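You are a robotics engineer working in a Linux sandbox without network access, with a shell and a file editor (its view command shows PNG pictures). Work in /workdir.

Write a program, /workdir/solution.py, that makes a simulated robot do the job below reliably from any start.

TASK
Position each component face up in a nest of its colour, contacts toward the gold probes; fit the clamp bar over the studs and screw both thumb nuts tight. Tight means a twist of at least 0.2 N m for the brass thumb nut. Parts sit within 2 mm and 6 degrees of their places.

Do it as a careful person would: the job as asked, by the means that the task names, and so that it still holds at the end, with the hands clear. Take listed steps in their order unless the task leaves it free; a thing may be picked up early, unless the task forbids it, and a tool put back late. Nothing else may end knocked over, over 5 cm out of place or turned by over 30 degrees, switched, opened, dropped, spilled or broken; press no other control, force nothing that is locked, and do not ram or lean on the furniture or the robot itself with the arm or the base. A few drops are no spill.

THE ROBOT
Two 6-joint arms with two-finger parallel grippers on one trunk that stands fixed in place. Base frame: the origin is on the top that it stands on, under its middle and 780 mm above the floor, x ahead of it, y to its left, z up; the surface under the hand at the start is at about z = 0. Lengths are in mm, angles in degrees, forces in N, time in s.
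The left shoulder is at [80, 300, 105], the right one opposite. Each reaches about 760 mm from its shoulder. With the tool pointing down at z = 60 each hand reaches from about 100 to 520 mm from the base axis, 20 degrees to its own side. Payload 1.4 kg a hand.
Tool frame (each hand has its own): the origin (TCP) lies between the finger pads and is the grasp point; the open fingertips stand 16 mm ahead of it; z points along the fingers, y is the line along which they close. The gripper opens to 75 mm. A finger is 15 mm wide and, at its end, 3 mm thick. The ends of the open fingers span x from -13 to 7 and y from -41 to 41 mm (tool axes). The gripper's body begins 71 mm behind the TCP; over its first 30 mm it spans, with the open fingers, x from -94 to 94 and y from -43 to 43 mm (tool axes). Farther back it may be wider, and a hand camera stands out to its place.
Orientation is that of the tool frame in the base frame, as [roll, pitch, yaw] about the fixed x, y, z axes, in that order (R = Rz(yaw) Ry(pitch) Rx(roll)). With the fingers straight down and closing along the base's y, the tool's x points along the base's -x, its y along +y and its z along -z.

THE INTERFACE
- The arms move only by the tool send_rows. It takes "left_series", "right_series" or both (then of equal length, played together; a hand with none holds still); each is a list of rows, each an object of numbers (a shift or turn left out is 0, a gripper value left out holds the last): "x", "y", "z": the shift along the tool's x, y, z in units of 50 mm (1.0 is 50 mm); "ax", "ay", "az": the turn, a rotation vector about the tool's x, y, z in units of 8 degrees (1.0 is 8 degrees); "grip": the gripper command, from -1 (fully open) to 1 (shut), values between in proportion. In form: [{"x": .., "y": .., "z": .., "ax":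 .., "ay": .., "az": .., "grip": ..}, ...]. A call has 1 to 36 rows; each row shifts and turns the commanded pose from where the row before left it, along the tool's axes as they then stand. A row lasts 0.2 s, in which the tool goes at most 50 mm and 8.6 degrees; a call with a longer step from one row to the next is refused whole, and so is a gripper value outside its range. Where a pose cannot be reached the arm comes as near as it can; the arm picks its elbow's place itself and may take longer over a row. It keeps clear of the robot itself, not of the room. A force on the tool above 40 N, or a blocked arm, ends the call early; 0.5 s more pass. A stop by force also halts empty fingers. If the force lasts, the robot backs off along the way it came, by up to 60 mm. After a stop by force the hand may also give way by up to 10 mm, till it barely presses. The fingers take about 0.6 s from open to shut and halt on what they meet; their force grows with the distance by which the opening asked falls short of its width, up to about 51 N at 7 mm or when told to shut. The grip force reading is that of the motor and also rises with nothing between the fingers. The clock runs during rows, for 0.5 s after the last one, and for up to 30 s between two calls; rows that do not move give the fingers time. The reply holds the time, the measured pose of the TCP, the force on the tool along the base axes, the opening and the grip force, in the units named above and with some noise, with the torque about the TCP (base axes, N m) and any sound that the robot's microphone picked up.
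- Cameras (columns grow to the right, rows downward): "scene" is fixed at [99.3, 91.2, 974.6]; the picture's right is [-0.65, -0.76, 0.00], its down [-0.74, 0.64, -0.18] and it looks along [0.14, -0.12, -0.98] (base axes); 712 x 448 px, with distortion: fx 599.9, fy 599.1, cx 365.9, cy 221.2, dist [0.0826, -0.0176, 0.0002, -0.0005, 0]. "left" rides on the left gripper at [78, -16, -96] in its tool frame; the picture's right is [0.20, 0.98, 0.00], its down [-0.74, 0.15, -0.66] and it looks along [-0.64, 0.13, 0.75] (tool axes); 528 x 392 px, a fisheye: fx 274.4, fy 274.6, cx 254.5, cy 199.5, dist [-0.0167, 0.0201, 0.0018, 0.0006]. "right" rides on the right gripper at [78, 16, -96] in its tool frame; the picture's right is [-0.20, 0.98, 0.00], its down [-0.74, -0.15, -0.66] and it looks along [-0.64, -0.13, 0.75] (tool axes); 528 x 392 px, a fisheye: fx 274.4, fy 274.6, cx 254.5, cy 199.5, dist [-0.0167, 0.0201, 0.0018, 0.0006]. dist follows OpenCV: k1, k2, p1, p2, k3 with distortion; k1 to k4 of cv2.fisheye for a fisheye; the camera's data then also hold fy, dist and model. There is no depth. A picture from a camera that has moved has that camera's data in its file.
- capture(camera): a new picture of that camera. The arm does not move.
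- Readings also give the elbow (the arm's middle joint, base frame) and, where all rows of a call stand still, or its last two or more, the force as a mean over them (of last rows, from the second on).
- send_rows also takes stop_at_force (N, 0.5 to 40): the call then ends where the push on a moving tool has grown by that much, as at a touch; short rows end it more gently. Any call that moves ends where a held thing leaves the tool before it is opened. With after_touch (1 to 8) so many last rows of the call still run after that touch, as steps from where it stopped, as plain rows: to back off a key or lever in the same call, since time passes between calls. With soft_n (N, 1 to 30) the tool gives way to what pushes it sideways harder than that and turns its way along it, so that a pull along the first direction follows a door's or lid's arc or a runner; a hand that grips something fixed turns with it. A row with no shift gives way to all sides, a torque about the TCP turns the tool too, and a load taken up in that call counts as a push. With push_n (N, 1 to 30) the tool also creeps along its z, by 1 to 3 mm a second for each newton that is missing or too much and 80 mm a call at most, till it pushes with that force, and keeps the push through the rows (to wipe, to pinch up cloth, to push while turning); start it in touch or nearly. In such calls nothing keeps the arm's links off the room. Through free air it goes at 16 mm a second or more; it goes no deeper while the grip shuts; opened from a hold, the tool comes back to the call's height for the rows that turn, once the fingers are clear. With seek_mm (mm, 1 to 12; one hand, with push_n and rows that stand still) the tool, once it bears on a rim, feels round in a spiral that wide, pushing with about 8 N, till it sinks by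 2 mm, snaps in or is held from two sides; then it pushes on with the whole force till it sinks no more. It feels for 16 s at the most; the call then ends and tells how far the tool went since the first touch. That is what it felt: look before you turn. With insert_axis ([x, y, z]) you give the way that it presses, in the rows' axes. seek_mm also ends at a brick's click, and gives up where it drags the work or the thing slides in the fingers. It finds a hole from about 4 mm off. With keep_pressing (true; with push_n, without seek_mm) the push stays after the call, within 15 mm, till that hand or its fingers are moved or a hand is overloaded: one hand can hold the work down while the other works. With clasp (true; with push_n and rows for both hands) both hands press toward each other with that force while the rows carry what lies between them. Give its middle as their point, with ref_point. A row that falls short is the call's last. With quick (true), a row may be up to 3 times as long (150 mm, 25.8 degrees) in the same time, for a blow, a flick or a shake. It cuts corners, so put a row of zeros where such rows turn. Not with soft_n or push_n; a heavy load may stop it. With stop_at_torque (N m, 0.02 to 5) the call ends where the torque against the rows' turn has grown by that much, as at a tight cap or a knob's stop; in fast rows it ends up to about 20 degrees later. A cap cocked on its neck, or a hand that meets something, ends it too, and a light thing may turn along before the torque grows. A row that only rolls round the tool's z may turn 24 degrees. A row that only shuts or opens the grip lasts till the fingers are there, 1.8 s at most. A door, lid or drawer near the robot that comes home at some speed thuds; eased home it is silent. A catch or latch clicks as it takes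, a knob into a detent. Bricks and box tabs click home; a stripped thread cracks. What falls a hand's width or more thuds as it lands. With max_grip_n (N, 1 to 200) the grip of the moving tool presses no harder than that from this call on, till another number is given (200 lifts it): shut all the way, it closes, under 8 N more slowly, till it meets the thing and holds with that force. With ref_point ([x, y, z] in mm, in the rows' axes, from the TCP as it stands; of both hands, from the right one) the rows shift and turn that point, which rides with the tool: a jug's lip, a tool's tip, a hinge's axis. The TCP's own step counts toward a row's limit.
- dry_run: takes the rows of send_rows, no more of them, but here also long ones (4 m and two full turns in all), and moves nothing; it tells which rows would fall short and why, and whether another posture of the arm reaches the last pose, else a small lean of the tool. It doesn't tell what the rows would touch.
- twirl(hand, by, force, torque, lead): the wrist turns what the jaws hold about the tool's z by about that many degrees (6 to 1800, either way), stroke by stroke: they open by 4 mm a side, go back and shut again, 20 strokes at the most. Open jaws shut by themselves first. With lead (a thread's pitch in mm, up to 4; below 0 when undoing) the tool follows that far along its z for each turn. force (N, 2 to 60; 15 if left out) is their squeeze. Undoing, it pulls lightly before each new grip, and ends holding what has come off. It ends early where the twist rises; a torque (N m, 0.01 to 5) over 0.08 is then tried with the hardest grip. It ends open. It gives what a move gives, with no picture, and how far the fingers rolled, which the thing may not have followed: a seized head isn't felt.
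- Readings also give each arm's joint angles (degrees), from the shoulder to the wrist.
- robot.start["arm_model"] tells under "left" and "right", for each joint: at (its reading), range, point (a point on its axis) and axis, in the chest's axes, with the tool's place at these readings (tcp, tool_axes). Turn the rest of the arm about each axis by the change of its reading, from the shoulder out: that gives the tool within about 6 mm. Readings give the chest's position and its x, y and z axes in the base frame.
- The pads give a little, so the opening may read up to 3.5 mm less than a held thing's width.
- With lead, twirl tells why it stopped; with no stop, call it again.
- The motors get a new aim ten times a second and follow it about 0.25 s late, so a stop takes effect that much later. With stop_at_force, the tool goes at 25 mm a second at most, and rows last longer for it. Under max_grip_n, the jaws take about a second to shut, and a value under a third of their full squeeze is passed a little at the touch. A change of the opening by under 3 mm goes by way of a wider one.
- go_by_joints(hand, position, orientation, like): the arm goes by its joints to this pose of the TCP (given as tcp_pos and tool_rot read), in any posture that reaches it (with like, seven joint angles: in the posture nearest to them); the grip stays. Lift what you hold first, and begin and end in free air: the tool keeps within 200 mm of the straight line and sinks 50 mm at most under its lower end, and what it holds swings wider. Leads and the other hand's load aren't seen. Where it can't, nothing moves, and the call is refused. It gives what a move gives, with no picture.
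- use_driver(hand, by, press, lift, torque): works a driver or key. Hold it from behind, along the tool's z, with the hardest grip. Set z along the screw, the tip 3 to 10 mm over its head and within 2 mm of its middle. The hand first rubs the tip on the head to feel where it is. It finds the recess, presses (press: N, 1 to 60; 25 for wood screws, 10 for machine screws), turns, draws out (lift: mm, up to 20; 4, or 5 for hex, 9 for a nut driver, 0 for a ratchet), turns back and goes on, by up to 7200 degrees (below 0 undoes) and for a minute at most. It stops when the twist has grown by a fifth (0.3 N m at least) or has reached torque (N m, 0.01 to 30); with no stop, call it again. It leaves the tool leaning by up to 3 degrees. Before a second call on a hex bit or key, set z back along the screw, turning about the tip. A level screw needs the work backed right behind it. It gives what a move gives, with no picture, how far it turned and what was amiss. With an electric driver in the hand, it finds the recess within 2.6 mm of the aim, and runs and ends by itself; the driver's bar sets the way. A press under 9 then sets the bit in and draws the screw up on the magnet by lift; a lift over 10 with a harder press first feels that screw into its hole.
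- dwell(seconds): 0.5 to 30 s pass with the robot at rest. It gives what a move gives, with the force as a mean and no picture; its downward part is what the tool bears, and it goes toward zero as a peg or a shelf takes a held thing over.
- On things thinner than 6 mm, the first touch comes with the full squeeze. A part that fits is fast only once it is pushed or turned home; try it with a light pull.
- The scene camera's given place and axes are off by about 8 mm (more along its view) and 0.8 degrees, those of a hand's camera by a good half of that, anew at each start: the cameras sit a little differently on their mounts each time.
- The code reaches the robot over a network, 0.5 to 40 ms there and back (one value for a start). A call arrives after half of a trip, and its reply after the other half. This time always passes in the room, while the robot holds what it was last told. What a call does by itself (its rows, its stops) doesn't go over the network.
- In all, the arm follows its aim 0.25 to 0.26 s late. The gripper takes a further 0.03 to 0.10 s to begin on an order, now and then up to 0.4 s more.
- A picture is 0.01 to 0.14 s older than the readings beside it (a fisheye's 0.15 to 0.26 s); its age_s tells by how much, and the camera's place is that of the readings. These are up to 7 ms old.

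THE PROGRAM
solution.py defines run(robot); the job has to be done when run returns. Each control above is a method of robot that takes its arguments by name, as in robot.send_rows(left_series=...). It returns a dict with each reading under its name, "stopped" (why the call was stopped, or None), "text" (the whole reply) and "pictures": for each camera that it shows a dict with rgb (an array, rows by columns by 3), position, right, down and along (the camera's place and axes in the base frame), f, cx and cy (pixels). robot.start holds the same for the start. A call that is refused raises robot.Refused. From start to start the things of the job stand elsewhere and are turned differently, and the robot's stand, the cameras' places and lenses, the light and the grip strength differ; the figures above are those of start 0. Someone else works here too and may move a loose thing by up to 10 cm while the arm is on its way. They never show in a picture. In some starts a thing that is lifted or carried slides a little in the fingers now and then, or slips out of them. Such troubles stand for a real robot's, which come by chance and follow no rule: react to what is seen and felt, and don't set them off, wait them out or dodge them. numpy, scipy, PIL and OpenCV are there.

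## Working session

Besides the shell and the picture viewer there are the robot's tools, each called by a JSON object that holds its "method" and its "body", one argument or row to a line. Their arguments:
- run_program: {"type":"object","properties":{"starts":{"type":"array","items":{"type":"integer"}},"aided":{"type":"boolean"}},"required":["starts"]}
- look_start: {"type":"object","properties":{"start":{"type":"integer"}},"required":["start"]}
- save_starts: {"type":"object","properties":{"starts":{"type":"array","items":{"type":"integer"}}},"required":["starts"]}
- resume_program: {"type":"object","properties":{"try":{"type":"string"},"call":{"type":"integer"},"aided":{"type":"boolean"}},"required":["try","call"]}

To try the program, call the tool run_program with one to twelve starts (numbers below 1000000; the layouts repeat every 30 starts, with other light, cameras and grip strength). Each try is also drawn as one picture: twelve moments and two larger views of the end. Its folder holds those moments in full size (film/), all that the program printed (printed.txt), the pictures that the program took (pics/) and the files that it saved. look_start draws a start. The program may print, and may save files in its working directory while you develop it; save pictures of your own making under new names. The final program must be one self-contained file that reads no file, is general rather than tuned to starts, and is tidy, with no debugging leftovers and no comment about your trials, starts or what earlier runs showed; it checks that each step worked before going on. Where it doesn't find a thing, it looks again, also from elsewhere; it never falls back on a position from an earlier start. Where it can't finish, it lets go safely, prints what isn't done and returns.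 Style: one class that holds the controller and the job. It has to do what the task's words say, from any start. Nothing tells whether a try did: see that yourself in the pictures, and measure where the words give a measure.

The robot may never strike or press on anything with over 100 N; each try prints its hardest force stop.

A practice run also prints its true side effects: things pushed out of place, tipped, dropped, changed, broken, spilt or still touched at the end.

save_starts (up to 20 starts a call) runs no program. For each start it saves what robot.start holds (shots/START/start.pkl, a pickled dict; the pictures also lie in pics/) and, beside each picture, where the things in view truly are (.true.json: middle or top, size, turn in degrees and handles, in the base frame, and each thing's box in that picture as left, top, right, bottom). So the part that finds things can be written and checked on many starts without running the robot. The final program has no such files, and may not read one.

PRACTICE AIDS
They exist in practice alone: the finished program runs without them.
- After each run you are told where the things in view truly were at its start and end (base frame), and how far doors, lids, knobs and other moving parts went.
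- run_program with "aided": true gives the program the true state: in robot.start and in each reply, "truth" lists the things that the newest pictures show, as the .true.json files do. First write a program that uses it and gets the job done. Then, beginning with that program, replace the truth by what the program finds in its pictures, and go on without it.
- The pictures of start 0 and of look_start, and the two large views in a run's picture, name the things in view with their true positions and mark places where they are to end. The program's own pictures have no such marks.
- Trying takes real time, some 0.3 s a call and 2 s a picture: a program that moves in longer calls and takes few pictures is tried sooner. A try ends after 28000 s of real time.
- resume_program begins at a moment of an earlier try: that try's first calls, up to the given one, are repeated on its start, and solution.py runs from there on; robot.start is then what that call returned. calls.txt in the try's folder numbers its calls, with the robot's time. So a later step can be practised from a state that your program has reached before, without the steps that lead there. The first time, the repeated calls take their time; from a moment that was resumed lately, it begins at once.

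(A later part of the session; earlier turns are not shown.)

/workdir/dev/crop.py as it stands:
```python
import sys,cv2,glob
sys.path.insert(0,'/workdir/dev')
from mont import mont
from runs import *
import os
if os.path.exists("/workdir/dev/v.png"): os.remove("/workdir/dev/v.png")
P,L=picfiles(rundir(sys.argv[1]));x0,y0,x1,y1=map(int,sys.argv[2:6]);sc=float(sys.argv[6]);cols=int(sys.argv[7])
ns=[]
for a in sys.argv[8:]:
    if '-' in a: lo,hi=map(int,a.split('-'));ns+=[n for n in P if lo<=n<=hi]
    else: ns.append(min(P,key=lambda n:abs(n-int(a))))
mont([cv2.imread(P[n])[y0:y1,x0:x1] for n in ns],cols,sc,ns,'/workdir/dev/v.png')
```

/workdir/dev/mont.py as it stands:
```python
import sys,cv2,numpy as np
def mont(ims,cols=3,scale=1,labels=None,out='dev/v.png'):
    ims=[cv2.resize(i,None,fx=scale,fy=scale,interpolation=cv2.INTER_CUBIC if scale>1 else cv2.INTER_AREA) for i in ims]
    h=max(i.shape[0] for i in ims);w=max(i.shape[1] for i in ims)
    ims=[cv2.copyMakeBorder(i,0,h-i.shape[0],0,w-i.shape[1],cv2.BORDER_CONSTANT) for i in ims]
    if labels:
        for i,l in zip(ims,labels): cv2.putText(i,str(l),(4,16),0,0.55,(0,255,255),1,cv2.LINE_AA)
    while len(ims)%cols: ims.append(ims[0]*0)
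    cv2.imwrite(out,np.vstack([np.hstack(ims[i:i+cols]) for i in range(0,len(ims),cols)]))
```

{"method": "run_program", "body": {
  "starts": [3,4,6],
  "aided": true
}}

```text
start 3: the program ran to its end; ended at 801 s after 653 calls; force stops 0; side effects: none; picture: runs/022_start3/film.png
truly, at the start (base frame, mm): test fixture middle [220.0, 100.0, 28.0], turned 0.0 degrees; red component middle [162.0, 288.0, 7.0], turned -66.0 degrees; blue component middle [197.0, 468.0, 3.0], turned -108.0 degrees; yellow component middle [200.0, 359.0, 7.0], turned -122.0 degrees; blue component middle [240.0, 273.0, 7.0], turned 49.0 degrees; yellow component middle [288.0, 263.0, 7.0], turned 106.0 degrees; red component middle [245.0, 316.0, 7.0], turned -84.0 degrees; clamp bar middle [340.0, 348.0, 9.0], turned -90.0 degrees; brass thumb nut middle [216.0, 189.0, 9.0], turned -174.0 degrees; brass thumb nut middle [348.0, 209.0, 9.0], turned -35.0 degrees; air hose middle [389.0, -333.0, 82.0]; finished component middle [394.0, -306.0, 27.0], turned -91.0 degrees; finished component middle [351.0, -307.0, 27.0], turned -90.0 degrees; finished component middle [351.0, -274.0, 27.0], turned -91.0 degrees; finished component middle [394.0, -240.0, 27.0], turned -88.0 degrees; raw component middle [418.0, 237.0, 7.0], turned -83.0 degrees
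truly, at the end (base frame, mm): test fixture middle [220.0, 100.0, 28.0], turned 0.0 degrees; red component middle [178.0, 78.0, 29.0], turned -180.0 degrees; blue component middle [220.0, 78.0, 29.0], turned -180.0 degrees; yellow component middle [262.0, 78.0, 29.0], turned -180.0 degrees; blue component middle [178.0, 123.0, 29.0], turned 0.0 degrees; yellow component middle [220.0, 123.0, 29.0], turned 0.0 degrees; red component middle [263.0, 123.0, 29.0], turned 0.0 degrees; clamp bar middle [220.0, 100.0, 38.0], turned -180.0 degrees; brass thumb nut middle [144.0, 100.0, 51.0], turned 97.0 degrees; brass thumb nut middle [221.0, 294.0, 13.0], turned -9.0 degrees; hex key middle [175.0, -440.0, 3.0], turned -75.0 degrees; pliers middle [167.0, -631.0, 8.0], turned -86.0 degrees; parts mat middle [250.0, 348.0, 2.0], turned -90.0 degrees; good bin middle [316.0, 511.0, 30.0], turned -88.0 degrees; pressure knob middle [300.0, -630.0, 112.0], turned to 200.0 degrees (shut 0.0, open 280.0); reject bin middle [310.0, 640.0, 30.0], turned -90.0 degrees
truly, parts that move: first near bristle tuft turns from 0 (shut) to 50 (open) degrees: 0 at the start, 0 to 0 on the way, 0 at the end; first near bristle tips slides from 0 (shut) to 28 (open) mm: -0 at the start, -0 to -0 on the way, -0 at the end; first left bristle tuft turns from 0 (shut) to 50 (open) degrees: 0 at the start, 0 to 0 on the way, 0 at the end; pressure knob turns from 0 (shut) to 280 (open) degrees: 200 at the start, 200 to 200 on the way, 200 at the end; second near bristle tuft turns from 0 (shut) to 50 (open) degrees: -0 at the start, -0.4 to 2.8 on the way, 2.7 at the end; parts scale tare button slides from 0 (shut) to 2 (open) mm: -0 at the start, -0 to -0 on the way, -0 at the end; second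 near bristle tips slides from 0 (shut) to 28 (open) mm: -0 at the start, -0 to 1.7 on the way, 1.7 at the end; first left bristle tips slides from 0 (shut) to 28 (open) mm: -0 at the start, -0 to -0 on the way, -0 at the end
seating a blue component: it is no longer where it was seen
seating a red component: something is in the way of the hand
seating a red component: something is in the way of the hand
tightening a thumb nut: it has shifted in the fingers
tightening a thumb nut: it lies where no hand can take it
tightening a thumb nut: it lies where no hand can take it
tightening a thumb nut: it lies where no hand can take it
tightening a thumb nut: it lies where no hand can take it
tightening a thumb nut: it lies where no hand can take it
Not done: tightening a thumb nut.

start 4: the program ran to its end; ended at 756 s after 550 calls; force stops 0; side effects: none; picture: runs/022_start4/film.png
truly, at the start (base frame, mm): test fixture middle [345.0, -103.0, 28.0], turned 92.0 degrees; red component middle [222.0, 182.0, 7.0], turned 116.0 degrees; blue component middle [214.0, 348.0, 3.0], turned -134.0 degrees; yellow component middle [361.0, 49.0, 3.0], turned 23.0 degrees; blue component middle [272.0, 140.0, 7.0], turned -102.0 degrees; yellow component middle [253.0, 257.0, 7.0], turned -146.0 degrees; red component middle [308.0, 40.0, 3.0], turned -100.0 degrees; clamp bar middle [390.0, 198.0, 9.0], turned -90.0 degrees; brass thumb nut middle [306.0, 261.0, 13.0], turned -65.0 degrees; brass thumb nut middle [343.0, 207.0, 13.0], turned 88.0 degrees; finished component middle [401.0, -325.0, 27.0], turned -90.0 degrees; finished component middle [358.0, -325.0, 27.0], turned -89.0 degrees; finished component middle [444.0, -324.0, 27.0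], turned -90.0 degrees; finished component middle [401.0, -358.0, 27.0], turned -89.0 degrees; good bin middle [360.0, 360.0, 30.0], turned -88.0 degrees; finished component middle [444.0, -357.0, 27.0], turned -89.0 degrees
truly, at the end (base frame, mm): test fixture middle [345.0, -103.0, 28.0], turned 92.0 degrees; red component middle [370.0, -144.0, 29.0], turned -87.0 degrees; blue component middle [367.0, -102.0, 29.0], turned -88.0 degrees; yellow component middle [366.0, -60.0, 29.0], turned -89.0 degrees; blue component middle [325.0, -146.0, 29.0], turned 92.0 degrees; yellow component middle [322.0, -104.0, 29.0], turned 92.0 degrees; red component middle [321.0, -62.0, 29.0], turned 92.0 degrees; clamp bar middle [390.0, 198.0, 9.0], turned -90.0 degrees; brass thumb nut middle [306.0, 261.0, 13.0], turned -65.0 degrees; brass thumb nut middle [343.0, 207.0, 13.0], turned 88.0 degrees; finished component middle [315.0, -391.0, 10.0], turned -89.0 degrees; upper front blister tray middle [337.0, -391.0, 26.0], turned -90.0 degrees; blister tray middle [337.0, -391.0, 9.0], turned -90.0 degrees; reject bin middle [360.0, 490.0, 30.0], turned -90.0 degrees; finished component middle [358.0, -391.0, 27.0], turned -88.0 degrees; good bin middle [363.0, 359.0, 30.0], turned -86.0 degrees
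truly, parts that move: second near bristle tuft turns from 0 (shut) to 50 (open) degrees: -0 at the start, -0.4 to -0 on the way, 0 at the end; first near bristle tuft turns from 0 (shut) to 50 (open) degrees: 0 at the start, -7.5 to 0 on the way, 0 at the end; first near bristle tips slides from 0 (shut) to 28 (open) mm: -0 at the start, -0 to -0 on the way, -0 at the end; first left bristle tuft turns from 0 (shut) to 50 (open) degrees: 0 at the start, 0 to 0 on the way, 0 at the end; first left bristle tips slides from 0 (shut) to 28 (open) mm: -0 at the start, -0 to -0 on the way, -0 at the end; second near bristle tips slides from 0 (shut) to 28 (open) mm: -0 at the start, -0 to -0 on the way, -0 at the end; parts scale tare button slides from 0 (shut) to 2 (open) mm: -0 at the start, -0 to -0 on the way, -0 at the end
seating a red component: it is not in the fingers
seating a red component: it was not found
seating a red component: it was not found
seating a red component: it was not found
seating a red component: it was not found
seating a red component: it was not found
seating a red component: it was not found
Not done: seating a red component, checking the components, fitting the clamp bar, tightening a thumb nut, tightening a thumb nut.

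start 6: the program ran to its end; ended at 1061 s after 800 calls; force stops 1, the hardest at 40 N; side effects: none; picture: runs/022_start6/film.png
truly, at the start (base frame, mm): test fixture middle [223.0, 34.0, 28.0], turned 23.0 degrees; red component middle [223.0, 159.0, 7.0], turned 107.0 degrees; blue component middle [225.0, 291.0, 7.0], turned 6.0 degrees; yellow component middle [242.0, 345.0, 7.0], turned -102.0 degrees; blue component middle [271.0, 169.0, 7.0], turned 28.0 degrees; yellow component middle [221.0, 394.0, 3.0], turned 85.0 degrees; red component middle [219.0, 204.0, 7.0], turned 91.0 degrees; clamp bar middle [390.0, 248.0, 9.0], turned -90.0 degrees; brass thumb nut middle [318.0, 322.0, 13.0], turned 176.0 degrees; brass thumb nut middle [341.0, 145.0, 11.0], turned 97.0 degrees; finished component middle [401.0, -308.0, 27.0], turned -89.0 degrees; finished component middle [401.0, -275.0, 27.0], turned -90.0 degrees; finished component middle [358.0, -275.0, 27.0], turned -89.0 degrees; finished component middle [444.0, -307.0, 27.0], turned -89.0 degrees; finished component middle [444.0, -274.0, 27.0], turned -90.0 degrees; finished component middle [358.0, -341.0, 27.0], turned -88.0 degrees
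truly, at the end (base frame, mm): test fixture middle [222.0, 35.0, 28.0], turned 23.0 degrees; red component middle [252.0, 72.0, 29.0], turned 23.0 degrees; blue component middle [231.0, 14.0, 29.0], turned -157.0 degrees; yellow component middle [269.0, 30.0, 29.0], turned -157.0 degrees; blue component middle [175.0, 39.0, 29.0], turned 23.0 degrees; yellow component middle [214.0, 56.0, 29.0], turned 22.0 degrees; red component middle [192.0, -2.0, 29.0], turned -157.0 degrees; clamp bar middle [222.0, 34.0, 38.0], turned -157.0 degrees; brass thumb nut middle [152.0, 5.0, 51.0], turned -125.0 degrees; brass thumb nut middle [377.0, 55.0, 11.0], turned 65.0 degrees; hex key middle [225.0, -540.0, 3.0], turned -75.0 degrees; reject bin middle [360.0, 540.0, 30.0], turned -90.0 degrees; finished component middle [315.0, -341.0, 10.0], turned -89.0 degrees; pliers middle [217.0, -731.0, 8.0], turned -86.0 degrees; good bin middle [364.0, 408.0, 30.0], turned -88.0 degrees; upper front blister tray middle [337.0, -341.0, 26.0], turned -90.0 degrees
truly, parts that move: first near bristle tuft turns from 0 (shut) to 50 (open) degrees: 0 at the start, 0 to 0 on the way, 0 at the end; first left bristle tuft turns from 0 (shut) to 50 (open) degrees: 0 at the start, 0 to 0 on the way, 0 at the end; parts scale tare button slides from 0 (shut) to 2 (open) mm: -0 at the start, -0 to -0 on the way, -0 at the end; first near bristle tips slides from 0 (shut) to 28 (open) mm: -0 at the start, -0 to -0 on the way, -0 at the end; second near bristle tuft turns from 0 (shut) to 50 (open) degrees: -0 at the start, -0 to -0 on the way, -0 at the end; second near bristle tips slides from 0 (shut) to 28 (open) mm: -0 at the start, -0 to -0 on the way, -0 at the end; first left bristle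 tips slides from 0 (shut) to 28 (open) mm: -0 at the start, -0 to -0 on the way, -0 at the end
seating a yellow component: it is no longer where it was seen
tightening a thumb nut: it is no longer where it was seen
tightening a thumb nut: it does not come tight
tightening a thumb nut: the hand's camera did not show the fixture clearly
tightening a thumb nut: the hand's camera did not show the fixture clearly
tightening a thumb nut: the hand's camera did not show the fixture clearly
tightening a thumb nut: the hand's camera did not show the fixture clearly
tightening a thumb nut: the hand's camera did not show the fixture clearly
tightening a thumb nut: the hand's camera did not show the fixture clearly
Not done: tightening a thumb nut.
```

```bash
cd /workdir; for s in 3 4 6; do echo == $s; grep -E "FIT|TROUBLE|STOP|JIGGLE|chosen|AIM|spot|real" runs/022_start$s/out.txt | cut -c1-130 | awk '{printf "%s | ", $0} /TROUBLE|AIM/ {printf "\n"}'; echo; done
```

```text
== 3
[7 11] FIT red component | [29 37]   chosen ('l', 0, 0, 0, 0, 26, 0.03, 81, 20, 41) | [40 51]   AIM 0.4 | 
[50 66]   AIM 0.4 | 
[63 81] FIT blue component | [69 86]   chosen ('l', 180, 0, 0, 0, 32, 0.15, 48, 20, 22) | [80 98]   AIM 0.4 | 
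[90 111]   AIM 0.4 | 
[103 127] FIT blue component | [112 137]   chosen ('l', 180, 0, 0, 0, 14, 0.1, 25, None, 5) | [116 143] TROUBLE seating a blue component it is no longer where it was seen | 
[120 150] FIT blue component | [125 152]   chosen ('l', 90, -15, 0, 0, 36, 0.08, 6, None, 3) | [135 162]   spot [270.   0.   0.   0.   0. 180.] | [146 176]   chosen ('l', 0, 0, 0, 0, 9, 0.0, 21, 20, 42) | [160 195]   AIM 0.4 | 
[173 210] FIT yellow component | [179 215]   chosen ('l', 180, 0, 0, 0, 33, 0.14, 66, 20, 24) | [190 230]   AIM 0.4 | 
[203 245] FIT yellow component | [208 250]   chosen ('l', 0, 0, 0, 0, 29, 0.07, 72, 20, 34) | [219 264]   AIM 0.4 | 
[232 283] FIT red component | [237 288]   chosen ('l', 0, 0, 0, 0, 33, 0.0, 96, None, 19) | [247 297]   spot [ 310.  -60.    0.   -0.   -0. -150.] | [258 313]   chosen ('l', 180, 0, 0, 0, 19, 0.0, 58, 20, 45) | [268 325] TROUBLE seating a red component something is in the way of the hand | 
[272 334] FIT red component | [277 340]   chosen ('l', 180, 0, 0, 0, 19, 0.02, 58, 20, 23) | [287 352] TROUBLE seating a red component something is in the way of the hand | 
[291 361] FIT red component | [296 368]   chosen ('l', 90, 0, 0, 0, 11, 0.0, 64, None, 19) | [306 378]   spot [270.   0.   0.   0.   0. 180.] | [318 390]   chosen ('l', 180, 0, 0, 0, 26, 0.0, 20, 20, 45) | [329 404]   AIM 0.4 | 
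[345 423] FIT clamp bar | [385 480]   chosen ('l', 0, 0, 0, 0, 32, 0.51, 39, 20, -31) | [396 494]   AIM 0.0 | 
[409 504] FIT thumb nut | [429 508]   chosen ('l', 60, 0, 0, 0, 29, 0.0, 16, 20, 44) | [440 525]   AIM 0.0 | 
[537 703] STOP stopped in row 12 (left hand): the torque grew by the amount asked; the commanded pose is now the measured one [] | [548 712] FIT thumb nut | [561 717]   chosen ('l', 240, 0, 0, 0, 31, 0.17, 25, 20, 20) | [572 734] TROUBLE tightening a thumb nut it has shifted in the fingers | 
[576 741]   spot [230. 300.   0.  -0.  -0. -90.] | [583 753] FIT thumb nut | [594 758] TROUBLE tightening a thumb nut it lies where no hand can take it | 
[597 766] FIT thumb nut | [608 770] TROUBLE tightening a thumb nut it lies where no hand can take it | 
[611 774] FIT thumb nut | [622 778] TROUBLE tightening a thumb nut it lies where no hand can take it | 
[625 783] FIT thumb nut | [636 787] TROUBLE tightening a thumb nut it lies where no hand can take it | 
[639 792] FIT thumb nut | [650 796] TROUBLE tightening a thumb nut it lies where no hand can take it | 
[653 801] real 1065 cpu 69 | 
== 4
[7 11] FIT red component | [27 36]   chosen ('l', 90, 0, 0, 0, 31, 0.01, 93, None, 18) | [37 46]   spot [250.  20.   0.   0.   0. 120.] | [46 59]   chosen ('r', 0, 0, 0, 0, 25, 0.0, 37, 20, 37) | [76 104] STOP stopped in row 16 (right hand): the held thing left the tool; the commanded pose is now the measured one [] | [77 105] TROUBLE seating a red component it is not in the fingers | 
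[81 111] FIT red component | [87 116]   chosen ('r', 180, 0, 0, 0, 11, 0.05, 16, 19, 36) | [98 136]   AIM 0.4 | 
[111 154] FIT blue component | [117 166]   chosen ('r', 180, 0, 0, 0, 6, 0.05, 106, 20, 23) | [132 193]   AIM 0.4 | 
[142 208]   AIM 0.4 | 
[152 225]   AIM 1.4 | 
[162 237]   AIM -0.6 | 
[175 253] FIT blue component | [182 263]   chosen ('l', 90, 0, 0, 0, 31, 0.02, 15, None, 16) | [192 272]   spot [230.  60.   0.   0.   0. 180.] | [195 276]   spot [230.  40.   0.   0.   0. 120.] | [204 289]   chosen ('r', 0, 0, 0, 0, 21, 0.0, 42, 17, 36) | [219 313]   AIM 0.4 | 
[232 330] FIT yellow component | [239 341]   chosen ('l', 90, 0, 0, 0, 31, 0.04, 20, None, 14) | [252 354]   spot [230. -40.   0.  -0.  -0. -90.] | [262 368]   chosen ('r', 180, 0, 0, 0, 28, 0.0, 32, 20, 37) | [277 391]   AIM 0.4 | 
[290 406] FIT yellow component | [295 410]   chosen ('r', 0, 0, 0, 0, 5, 0.19, 40, 14, 8) | [306 425]   AIM 0.4 | 
[319 444] FIT red component | [357 500] TROUBLE seating a red component it was not found | 
[360 502] FIT red component | [395 550] TROUBLE seating a red component it was not found | 
[398 553] FIT red component | [433 601] TROUBLE seating a red component it was not found | 
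[436 604] FIT red component | [471 652] TROUBLE seating a red component it was not found | 
[474 655] FIT red component | [509 703] TROUBLE seating a red component it was not found | 
[512 706] FIT red component | [547 754] TROUBLE seating a red component it was not found | 
[550 756] real 914 cpu 50 | 
== 6
[7 11] FIT red component | [29 37]   chosen ('l', 180, 0, 0, 0, 32, 0.09, 28, 20, 32) | [40 51]   AIM 0.4 | 
[50 64]   AIM 0.4 | 
[63 80] FIT blue component | [69 84]   chosen ('l', 180, 0, 0, 0, 32, 0.13, 22, 20, 25) | [80 97]   AIM 0.4 | 
[93 113] FIT blue component | [98 117]   chosen ('l', 0, 0, 0, 0, 27, 0.03, 27, 20, 41) | [109 135]   AIM 0.4 | 
[122 151] FIT yellow component | [128 156]   chosen ('l', 180, 0, 0, 0, 33, 0.04, 15, 20, 38) | [142 173]   AIM 0.4 | 
[155 188] FIT yellow component | [160 193]   chosen ('l', 270, 15, 0, 0, 12, 0.11, 20, None, -6) | [173 208]   spot [130. 120.   0.   0.   0. -60.] | [184 221]   chosen ('l', 0, 0, 0, 0, 34, 0.0, 16, 20, 34) | [190 227] TROUBLE seating a yellow component it is no longer where it was seen | 
[194 234] FIT yellow component | [199 239]   chosen ('l', 0, 0, 0, 0, 33, 0.01, 21, 20, 44) | [210 251]   AIM 0.4 | 
[223 267] FIT red component | [228 270]   chosen ('l', 180, 0, 0, 0, 33, 0.01, 57, None, 19) | [238 281]   spot [290. 200.   0.   0.   0.  90.] | [249 293]   chosen ('l', 0, 0, 0, 0, 18, 0.0, 50, 20, 45) | [260 311]   AIM 0.4 | 
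[270 324]   AIM 0.4 | 
[288 345] FIT clamp bar | [293 349]   chosen ('l', 0, 0, 0, 0, 27, 0.29, 38, 20, 2) | [304 363]   AIM 0.0 | 
[317 373] FIT thumb nut | [337 378]   chosen ('l', 270, 0, 0, 0, 30, 0.09, 28, 20, 31) | [341 386] TROUBLE tightening a thumb nut it is no longer where it was seen | 
[345 394] FIT thumb nut | [365 398]   chosen ('l', 300, 0, 0, 0, 31, 0.1, 14, 20, 30) | [376 415]   AIM 0.0 | 
[524 740] TROUBLE tightening a thumb nut it does not come tight | 
[558 761] STOP stopped in row 2 (left hand): the force on the tool passed its limit at 40 N (the readings are from after the stop) | [565 778] STOP stopped in row 4 (left hand): the torque grew by the amount asked; the commanded pose is now the measured one [] | [572 784] FIT thumb nut | [585 789]   chosen ('l', 180, -70, 0, 0, 46, 0.11, 27, None, -20) | [595 800]   spot [370.  60.   0.  -0.  -0. -90.] | [613 813]   chosen ('r', 0, 30, 0, 0, 29, 0.03, 25, None, -2) | [632 842] TROUBLE tightening a thumb nut the hand's camera did not show the fixture clearly | 
[635 850] FIT thumb nut | [646 855]   chosen ('r', 0, 30, 0, 0, 29, 0.01, 24, None, 0) | [665 884] TROUBLE tightening a thumb nut the hand's camera did not show the fixture clearly | 
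[668 892] FIT thumb nut | [679 897]   chosen ('r', 0, 30, 0, 0, 29, 0.01, 24, None, 0) | [698 927] TROUBLE tightening a thumb nut the hand's camera did not show the fixture clearly | 
[701 934] FIT thumb nut | [712 940]   chosen ('r', 0, 30, 0, 0, 29, 0.01, 25, None, 0) | [731 969] TROUBLE tightening a thumb nut the hand's camera did not show the fixture clearly | 
[734 977] FIT thumb nut | [745 982]   chosen ('r', 0, 30, 0, 0, 28, 0.01, 24, None, 0) | [764 1011] TROUBLE tightening a thumb nut the hand's camera did not show the fixture clearly | 
[767 1019] FIT thumb nut | [778 1025]   chosen ('r', 0, 30, 0, 0, 28, 0.01, 25, None, 1) | [797 1054] TROUBLE tightening a thumb nut the hand's camera did not show the fixture clearly | 
[800 1061] real 1272 cpu 76 | 
```

```bash
cd /workdir; W=135 dev/lg 022_start3 29 63 "fixture\|settle"; echo; W=135 dev/lg 022_start3 110 116;  W=135 dev/lg 022_start3 256 268; W=135 dev/lg 022_start3 345 385 "cand\|dry" | head -30; W=135 dev/lg 022_start3 548 594
```

```text
[29 37]   chosen ('l', 0, 0, 0, 0, 26, 0.03, 81, 20, 41)
[31 40]   pick 20.0 [169.02 295.48   1.1   -0.69  -1.75  23.19] 0.97 [-43.44 -22.04 -69.66  -1.08   1.41   0.56]
[33 42]   pick 6.0 [170.02 294.98   1.16   0.03  -1.53  23.  ] 0.96 [  0.76   0.26 -21.36  -0.44   1.79  -0.53]
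[35 43]   pick 0.0 [169.98 294.84   1.05   0.88  -1.63  22.9 ] 0.96 [-1.07 -0.13 -5.06  0.72  1.61 -0.14]
[37 46]   width 23.2 23.8
[40 51]    in hand [-2.15 -0.42  1.42 -0.77  7.31 -0.89] [-2.15 -0.42  1.42 -0.77  7.31 -0.89] 0.912 23.2
[40 51]   AIM 0.4
[42 55]    in hand [ 0.64 -0.05  1.78 -0.11 -7.82 -0.03] [ 0.64 -0.05  1.78 -0.11 -7.82 -0.03] 0.931 23.2
[43 56]     at [-0.49 -0.95 10.3  -0.12 -0.47 -0.3 ] [6.13 1.16] [0.2, 0.0, 0.4]
[44 56]    in hand [ 0.43  0.15 -0.85 -0.15  0.38 -0.1 ] [ 0.12  0.06 -0.25 -0.    0.   -0.04] 0.944 23.2
[45 57]     at [-0.24 -1.81  7.14 -0.11  0.17 -0.31] [ 4.24 -0.36] [1.3, -0.1, 1.5]
[46 58]     at [ 1.02 -0.27  4.93 -0.09  0.08  0.09] [4.12 0.76] [1.1, -2.8, 0.3]
[47 59]     at [ 2.45  0.06  3.11  0.06 -0.2   0.19] [4.42 0.72] [0.7, -1.8, 9.3]
[50 66]    in hand [ 0.25  0.05 -0.52 -0.13  0.41 -0.12] [ 0.1   0.02 -0.15 -0.    0.   -0.05] 0.953 23.2
[50 66]     at [ 2.18 -0.63  3.7   0.27 -0.41 -0.38] [4.55 0.15] [-0.1, -1.7, 7.0]
[50 66]   AIM 0.4
[52 67]    in hand [ 0.47  0.14 -0.92 -0.25  0.47 -0.13] [ 0.14  0.06 -0.29 -0.    0.   -0.02] 0.937 23.2
[53 68]     at [ 2.25  1.59 11.27  0.17 -0.44  0.1 ] [9.46 4.02] [0.6, -1.3, 0.8]
[54 68]    in hand [-0.14 -0.06  0.08 -0.21  0.56  0.  ] [ 0.01 -0.    0.   -0.    0.    0.01] 0.938 23.2
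[55 70]     at [-0.07  0.57  9.14 -0.1  -0.16  0.17] [5.71 2.5 ] [-0.4, 0.9, -0.2]
[56 70]     at [ 0.94  0.21  5.15  0.03 -0.35  0.07] [4.23 1.31] [-0.1, -0.4, 0.1]
[57 72]     at [ 1.19  0.43  1.93  0.42 -0.19 -0.03] [2.41 0.85] [1.2, -0.6, 4.8]
[60 78]    in hand [-0.06 -0.02  0.38  0.26 -0.45 -0.59] [ 0.04  0.06  0.11  0.   -0.   -0.22] 0.947 23.2
[60 78]     at [-0.56 -0.64  0.75  0.36  0.8  -0.97] [-0.1  -0.49] [0.4, -0.9, 3.7]
[63 81]   check red component [-0.02 -0.47 -0.49 -0.26 -1.52 -0.69] 0.93
[63 81] CHECKPOINT s63
[63 81] FIT blue component
[63 81]   scene guesses [([249.0, 280.0], 0.78), ([205.0, 477.0], 0.59)]

[110 137]   lookout [206.59 475.53   2.31] left
[110 137]    cand [203.72 472.97   0.89  -1.12   1.41 -19.24] 0.97
[111 137]   plan [('l', 180, 0, 0, 0, 14, 0.1, 25, None, 5), ('l', 0, -23, 0, 0, 36, 0.09, 17, None, -1), ('l', 0, -15, 0, 0, 36, 0.11,
[112 137]   chosen ('l', 180, 0, 0, 0, 14, 0.1, 25, None, 5)
[114 141]   pick 20.0 [201.98 472.87  -2.29   1.49   1.54 -19.38] 0.97 [ -2.29  -2.61 -74.97  -0.94   1.74  -0.04]
[116 143]   pick 6.0 [201.65 473.02  -1.27   1.53  -4.99 -17.87] 0.5 [  3.21  -3.74 -21.74  -2.36  -4.62   1.37]
[116 143] TROUBLE seating a blue component it is no longer where it was seen
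[256 313]   lookout [309.7  -60.09  -0.19] left
[256 313]    cand [ 312.22  -58.15    0.44   -0.68    1.78 -149.  ] 0.98
[256 313]    cand [ 312.25  -58.16    0.44   -0.3     1.61 -149.01] 0.98
[257 313]   plan [('l', 180, 0, 0, 0, 19, 0.0, 58, 20, 45), ('l', 0, 0, 0, 0, 21, 0.0, 68, None, 20), ('l', 90, 0, 0, 0, 11, 0.0, 64, N
[258 313]   chosen ('l', 180, 0, 0, 0, 19, 0.0, 58, 20, 45)
[260 318]   pick 20.0 [ 313.47  -56.58   -1.16    2.7    -0.44 -149.42] 0.98 [  0.    -0.74 -70.23  -1.31   1.95  -0.07]
[262 320]   pick 6.0 [ 313.15  -56.47   -1.56    1.97   -0.68 -149.59] 0.98 [ -0.75  -1.49 -24.75  -0.74   1.4   -0.46]
[264 321]   pick 0.0 [ 312.8   -56.45   -2.23    1.69   -0.93 -149.74] 0.98 [ -1.27  -3.12 -21.29   0.88   0.7   -0.44]
[265 322]    settle [ -1.2   -1.73 -19.29   1.47  -1.06  -0.08]
[266 323]    settle [ -1.15  -0.91 -19.81   0.8   -0.86   0.02]
[267 324]    settle [ -1.01  -0.95 -20.1    0.81  -0.76   0.02]
[268 325] TROUBLE seating a red component something is in the way of the hand
[345 423]    fixture [-0.81 -1.02  0.5  -0.03  0.16 -0.19] 0.98 164
[345 423]   check red component [-0.12 -0.36 -0.22  0.13 -1.75 -0.22] 0.97
[345 423]    fixture [-0.81 -1.02  0.5  -0.03  0.16 -0.19] 0.98 164
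[345 423]   check blue component [ 0.13  0.47  0.09  0.78  0.35 -0.59] 0.95
[345 423]    fixture [-0.81 -1.02  0.5  -0.03  0.16 -0.19] 0.98 164
[345 423]   check blue component [-0.03 -0.12 -0.35 -1.01 -2.89 -0.91] 0.96
[345 423]    fixture [-0.81 -1.02  0.5  -0.03  0.16 -0.19] 0.98 164
[345 423]   check yellow component [ 0.41  0.78  0.57  0.7   0.13 -0.75] 0.96
[345 423]    fixture [-0.81 -1.02  0.5  -0.03  0.16 -0.19] 0.98 164
[345 423]   check yellow component [ 0.27 -0.45 -0.32 -0.85 -2.98 -1.14] 0.96
[345 423]    fixture [-0.81 -1.02  0.5  -0.03  0.16 -0.19] 0.98 164
[345 423]   check red component [ 0.52  1.27  1.42  1.66  0.69 -0.91] 0.96
[345 423] CHECKPOINT s345
[345 423] FIT clamp bar
[345 423]   scene guesses [([351.0, 355.0], 1.0)]
[347 426]   lookout [350.66 355.17   3.15] left
[350 431] scene [228.18 105.33   0.     0.     0.    -0.28]
[350 431] bins [(array([258., 472.], dtype=float32), array([405., 574.], dtype=float32)), (array([248., 605.], dtype=float32), array([4
[350 431]   scene guesses [([351.0, 355.0], 1.0)]
[353 435]   lookout [350.65 355.16   3.14] left
[372 461] mount [ 75.74  15.97 -98.87 -29.26 -36.69  96.44] 0.9461538461538461
[372 461]  cal [-14.73  13.42   3.5    3.43  -0.56  -0.49] 0.9281767955801105 168
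[372 461]  cal [-18.82  14.35   6.05   4.09   0.16  -0.5 ] 0.9375 150
[372 461]  cal [-20.59  15.47   4.08   4.31  -0.09  -0.65] 0.9823529411764705 167
[372 461]  cal [-18.82  17.73   7.44   5.03  -0.24  -0.67] 0.9627659574468085 181
[372 461]  cal [-20.06  21.23   5.57   5.25  -0.63  -0.39] 0.9770114942528736 170
[372 461] errors right 5 [21.95  6.9   0.01 -0.01 -0.01  0.15 -0.05  0.53  1.1   3.17  1.07 -0.31  0.   -0.04 -0.02 -0.1   0.27  0.05 -
[372 461] CHECKPOINT cal
[374 464]   lookout [ 330. -200.    0.] right
[376 466]   lookout [330. -40.   0.] right
[548 712]    fixture [-0.17 -1.64  1.49 -0.38  0.28  0.07] 0.89 84
[548 712]   gap 0.5 0.96 [ 1.81  0.61 21.55]
[548 712] CHECKPOINT s548
[548 712] FIT thumb nut
[548 712]   scene guesses [([358.0, 214.0], 0.84), ([618.0, 304.0], 0.65)]
[552 717]   lookout [357.66 214.45   1.82] left
[552 717]    cand [355.52 213.81  -1.83  -0.02  -0.    -0.  ] 0.95
[560 717]   plan [('l', 240, 0, 0, 0, 31, 0.17, 25, 20, 20), ('l', 0, 0, 0, 0, 30, 0.21, 37, 20, 13), ('l', 330, 0, 0, 0, 30, 0.24, 33,
[561 717]   chosen ('l', 240, 0, 0, 0, 31, 0.17, 25, 20, 20)
[563 725]   pick 25.5 [ 355.07  211.52   -1.92    1.43   -1.01 -119.69] 0.98 [  4.06   1.24 -67.71   1.57  -0.75   0.25]
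[565 726]   pick 11.5 [ 355.05  213.01    0.58    1.27    1.82 -118.22] 0.97 [  0.94   0.29 -27.09  -1.13  -1.63   1.91]
[567 728]   pick 0.0 [ 354.87  213.04    0.63    0.68    1.38 -116.72] 0.97 [ -0.69  -0.85 -10.4   -0.77  -0.94   1.61]
[568 729]    settle [-0.31  0.31  0.93  0.08  0.05 -0.09]
[569 730]   width 24.4 60.6
[572 734]    in hand [ -8.   0.  -2.  -0. -10.  -0.] [ -8.   0.  -2.  -0. -10.  -0.] 0.0 24.4
[572 734] TROUBLE tightening a thumb nut it has shifted in the fingers
[575 741] scene [228.15 106.44   0.     0.     0.     0.9 ]
[575 741] bins [(array([259., 475.], dtype=float32), array([405., 574.], dtype=float32)), (array([248., 605.], dtype=float32), array([4
[576 741]   spot [230. 300.   0.  -0.  -0. -90.]
[579 748]   blocked 0.0
[583 753] FIT thumb nut
[586 758]   lookout [229.25 300.35   4.29] left
[586 758]    cand [ 227.16  300.49   23.23 -173.87  -26.18  -24.87] 0.96
[586 758]    cand [ 227.26  300.56   22.87 -174.24  -23.91  -25.63] 0.96
[594 758]   plan []
[594 758]   plan []
[594 758] TROUBLE tightening a thumb nut it lies where no hand can take it
```

```bash
cd /workdir; python3 dev/crop.py 022_start3 0 0 528 392 1 3 116 264 347 353 572 586; dev/lg 022_start3 345 385 | grep -B1 "cand" | head
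```

```text
[383 480]   lookout [330. 280.   0.] left
[383 480]    cand [348.46 353.58   3.02   0.92  -0.07  89.15] 1.0
```

View /workdir/dev/v.png

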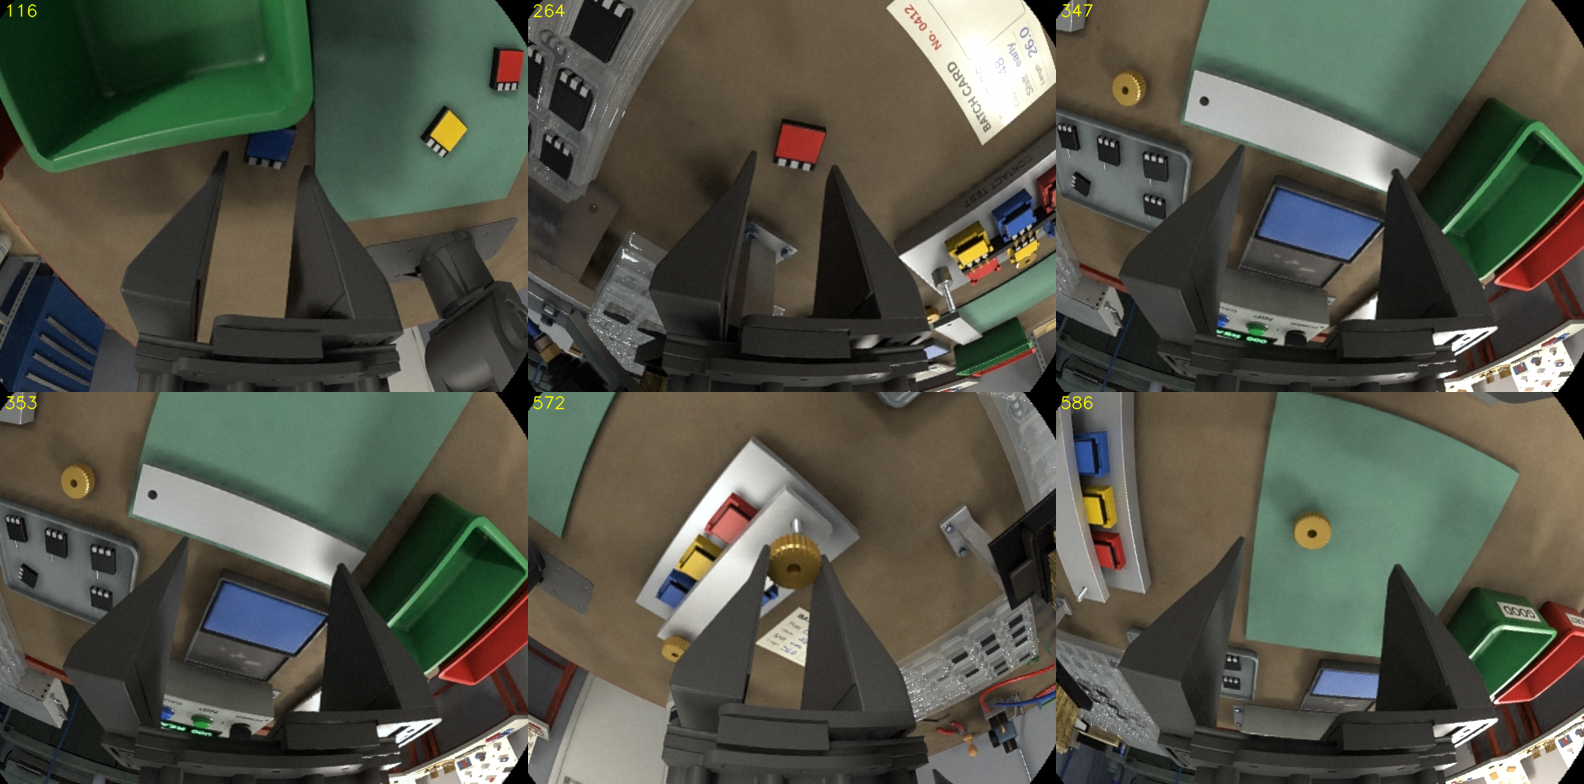

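```bash
cd /workdir; W=135 dev/lg 022_start4 46 87 "fixture\|settle\|cal\|errors"; echo; W=135 dev/lg 022_start4 130 175 "fixture\|settle\|cal\|errors"
```

```text
[46 59]   lookout [250.11  19.9   -2.18] left
[46 59]    cand [316.82  36.79   0.05   2.02  -2.23  -9.9 ] 0.97
[46 59]    cand [253.18  23.15  -2.46  -0.79   1.54 120.23] 0.98
[46 59]    cand [244.37  24.8    7.54  20.49  18.77 105.56] 0.0
[46 59]   plan [('r', 0, 0, 0, 0, 25, 0.0, 37, 20, 37), ('r', 180, 0, 0, 0, 5, 0.01, 19, 20, 28), ('l', 90, 0, 0, 0, 29, 0.0, 27, None,
[46 59]   chosen ('r', 0, 0, 0, 0, 25, 0.0, 37, 20, 37)
[65 84] mount [ 79.02  20.54 -99.75 -29.62 -36.11  97.2 ] 0.9230769230769231
[68 92]   pick 20.0 [252.49  24.17   1.89   0.75  -2.27 119.63] 0.99 [ -0.65  -1.98 -70.31  -1.24   1.48  -0.23]
[70 94]   pick 6.0 [251.25  24.5    2.23   1.09  -1.29 119.76] 0.98 [ -0.7   -2.19 -22.75  -0.18   1.14  -0.32]
[72 95]   pick 0.0 [250.77  24.93   1.24   0.28  -0.78 119.84] 0.94 [ 1.1  -0.89 -6.86 -0.47  0.51 -0.13]
[74 98]   width 23.4 22.6
[76 104] STOP stopped in row 16 (right hand): the held thing left the tool; the commanded pose is now the measured one []
[77 105] TROUBLE seating a red component it is not in the fingers
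[81 111] scene [ 352.92 -108.26    0.      0.      0.     91.92]
[81 111] bins [(array([295., 308.], dtype=float32), array([448., 411.], dtype=float32)), (array([292., 441.], dtype=float32), array([45
[81 111] FIT red component
[84 116]   lookout [ 375.47 -145.31   72.89] right
[84 116]    cand [315.77  26.98   6.2   -3.74  -0.41 -11.6 ] 0.96
[84 116]    cand [ 375.36 -146.68   70.85   -0.82  -10.76   -0.1 ] 0.0
[86 116]   plan [('r', 180, 0, 0, 0, 11, 0.05, 16, 19, 36), ('r', 0, 0, 0, 0, 15, 0.07, 8, 19, 34), ('r', 90, 0, 0, 0, 12, 0.06, 30, No
[87 116]   chosen ('r', 180, 0, 0, 0, 11, 0.05, 16, 19, 36)

[132 193]    in hand [ 3.14 -0.61  2.52  0.04  1.62  0.26] [ 3.14 -0.61  2.52  0.04  1.62  0.26] 0.904 23.4
[132 193]   AIM 0.4
[134 195]    in hand [-2.61  0.57 -3.59  1.01  3.05 -0.31] [-2.61  0.57 -3.59  1.01  3.05 -0.31] 0.884 23.4
[135 198]     at [ 1.57  0.43  6.95  0.06 -0.22  0.06] [-2.15  1.46] [1.7, 1.1, 0.0]
[136 198]    in hand [ 1.15 -0.25  1.65 -0.1  -1.42  0.  ] [ 0.3  -0.04  0.44  0.   -0.    0.04] 0.914 23.4
[137 199]     at [ 1.13  0.34  6.85  0.23 -0.17  0.03] [-2.54  1.38] [-0.5, -0.6, -0.4]
[138 200]     at [-1.65 -1.24  5.2  -0.12  0.46  0.09] [-4.5  -0.48] [1.1, 0.6, 0.2]
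[139 201]     at [-0.83 -1.15  1.62 -0.43  0.39  0.08] [-1.72 -0.93] [2.2, 1.1, 2.9]
[142 208]    in hand [ 1.26 -0.14  1.57  0.04 -2.85 -0.28] [ 0.13  0.04  0.37  0.   -0.   -0.03] 0.923 23.4
[142 208]     at [ 3.42  1.29  2.36 -0.87 -1.39 -0.88] [2.22 1.62] [1.4, 1.2, 3.0]
[142 208]   AIM 0.4
[144 209]    in hand [ 0.38 -0.09  0.07 -0.52 -1.76  0.41] [ 0.03  0.02 -0.03 -0.   -0.    0.25] 0.891 23.4
[145 212]     at [-1.12 -0.24  9.86 -0.09  0.28  0.14] [-6.5   1.23] [1.8, 0.0, 0.1]
[146 212]    in hand [-0.49  0.13 -1.1   0.27 -0.46 -0.2 ] [-0.18 -0.02 -0.34 -0.   -0.    0.  ] 0.894 23.4
[147 216]     at [ 0.02 -0.55  7.26 -0.13  0.18  0.1 ] [-3.92  0.53] [0.8, -0.9, -0.4]
[148 217]     at [-0.5   0.24  6.86  0.09  0.36  0.11] [-4.25  1.28] [0.7, -0.2, -0.1]
[149 218]     at [-0.23  0.68  1.48 -0.    0.47  0.1 ] [-1.04  0.9 ] [-0.1, -0.1, 2.5]
[152 225]    in hand [ 1.12 -0.33  1.44  0.15 -2.58 -0.2 ] [ 0.11 -0.18  0.33  0.   -0.   -0.05] 0.913 23.4
[152 225]     at [-0.59  0.4   2.21 -0.14  0.29 -0.59] [-1.8   0.73] [2.1, 0.1, 3.1]
[152 225]   AIM 1.4
[154 226]    in hand [-0.33  0.31 -0.98  0.1  -0.59  0.  ] [-0.12  0.19 -0.32 -0.   -0.    0.1 ] 0.897 23.4
[155 227]     at [-0.96 -0.73 11.11 -0.14  0.08  0.06] [-6.96  0.92] [0.6, 0.9, 0.2]
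[156 227]    in hand [-0.16  0.12 -0.55  0.17 -0.62 -0.24] [-0.1   0.03 -0.17 -0.   -0.   -0.08] 0.905 23.4
[157 229]     at [ 2.57  0.84  5.41  0.11 -0.28  0.06] [-0.31  1.67] [2.3, 0.8, 0.4]
[158 230]     at [ 1.43 -0.34  5.23  0.03  0.02  0.15] [-1.4   0.45] [1.6, -0.2, 0.1]
[159 231]     at [ 1.22 -0.51  1.67 -0.14  0.33 -0.07] [ 0.3  -0.26] [2.3, 0.1, 2.5]
[162 237]    in hand [ 0.04  0.08 -0.28  0.25 -1.33 -0.17] [-0.12  0.03 -0.12  0.   -0.   -0.01] 0.921 23.4
[162 237]     at [-1.11 -1.79  1.37 -0.61  0.77 -1.03] [-1.86 -1.59] [2.8, 0.3, 2.5]
[162 237]   AIM -0.6
[164 239]    in hand [ 0.08 -0.01 -0.18 -0.06 -1.   -0.31] [-0.04 -0.01 -0.09 -0.   -0.   -0.08] 0.904 23.4
[165 240]     at [-0.94 -0.05 11.63  0.03  0.17 -0.1 ] [-7.26  1.71] [-1.8, 0.1, 0.4]
[166 240]    in hand [-0.13  0.11 -0.51  0.21 -0.51 -0.03] [-0.04  0.04 -0.16  0.   -0.    0.04] 0.902 23.4
[167 241]     at [-2.67 -0.4   7.8  -0.09  0.37 -0.06] [-6.94  0.77] [0.9, 0.6, 0.2]
[168 242]     at [-0.51  0.13  4.36 -0.02 -0.13  0.35] [-2.86  0.77] [-0.2, 0.6, -0.3]
[169 243]     at [-0.99  0.77  0.97  0.08 -0.14  0.16] [-1.51  0.91] [1.2, -0.1, 4.4]
[172 250]    in hand [ 0.65 -0.18  1.24  0.31 -1.91 -0.32] [-0.17 -0.09  0.31  0.   -0.   -0.11] 0.935 23.4
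[172 250]     at [ 0.45  0.1   0.87 -0.1  -0.38 -0.34] [-0.01  0.23] [0.4, -1.0, 2.4]
[175 253]   check blue component [ 0.11 -0.01  0.69  1.67 -1.23 -0.6 ] 0.96
[175 253] CHECKPOINT s175
[175 253] FIT blue component
[175 253]   scene guesses [([665.0, 198.0], 0.94), ([224.0, 346.0], 0.86)]
```

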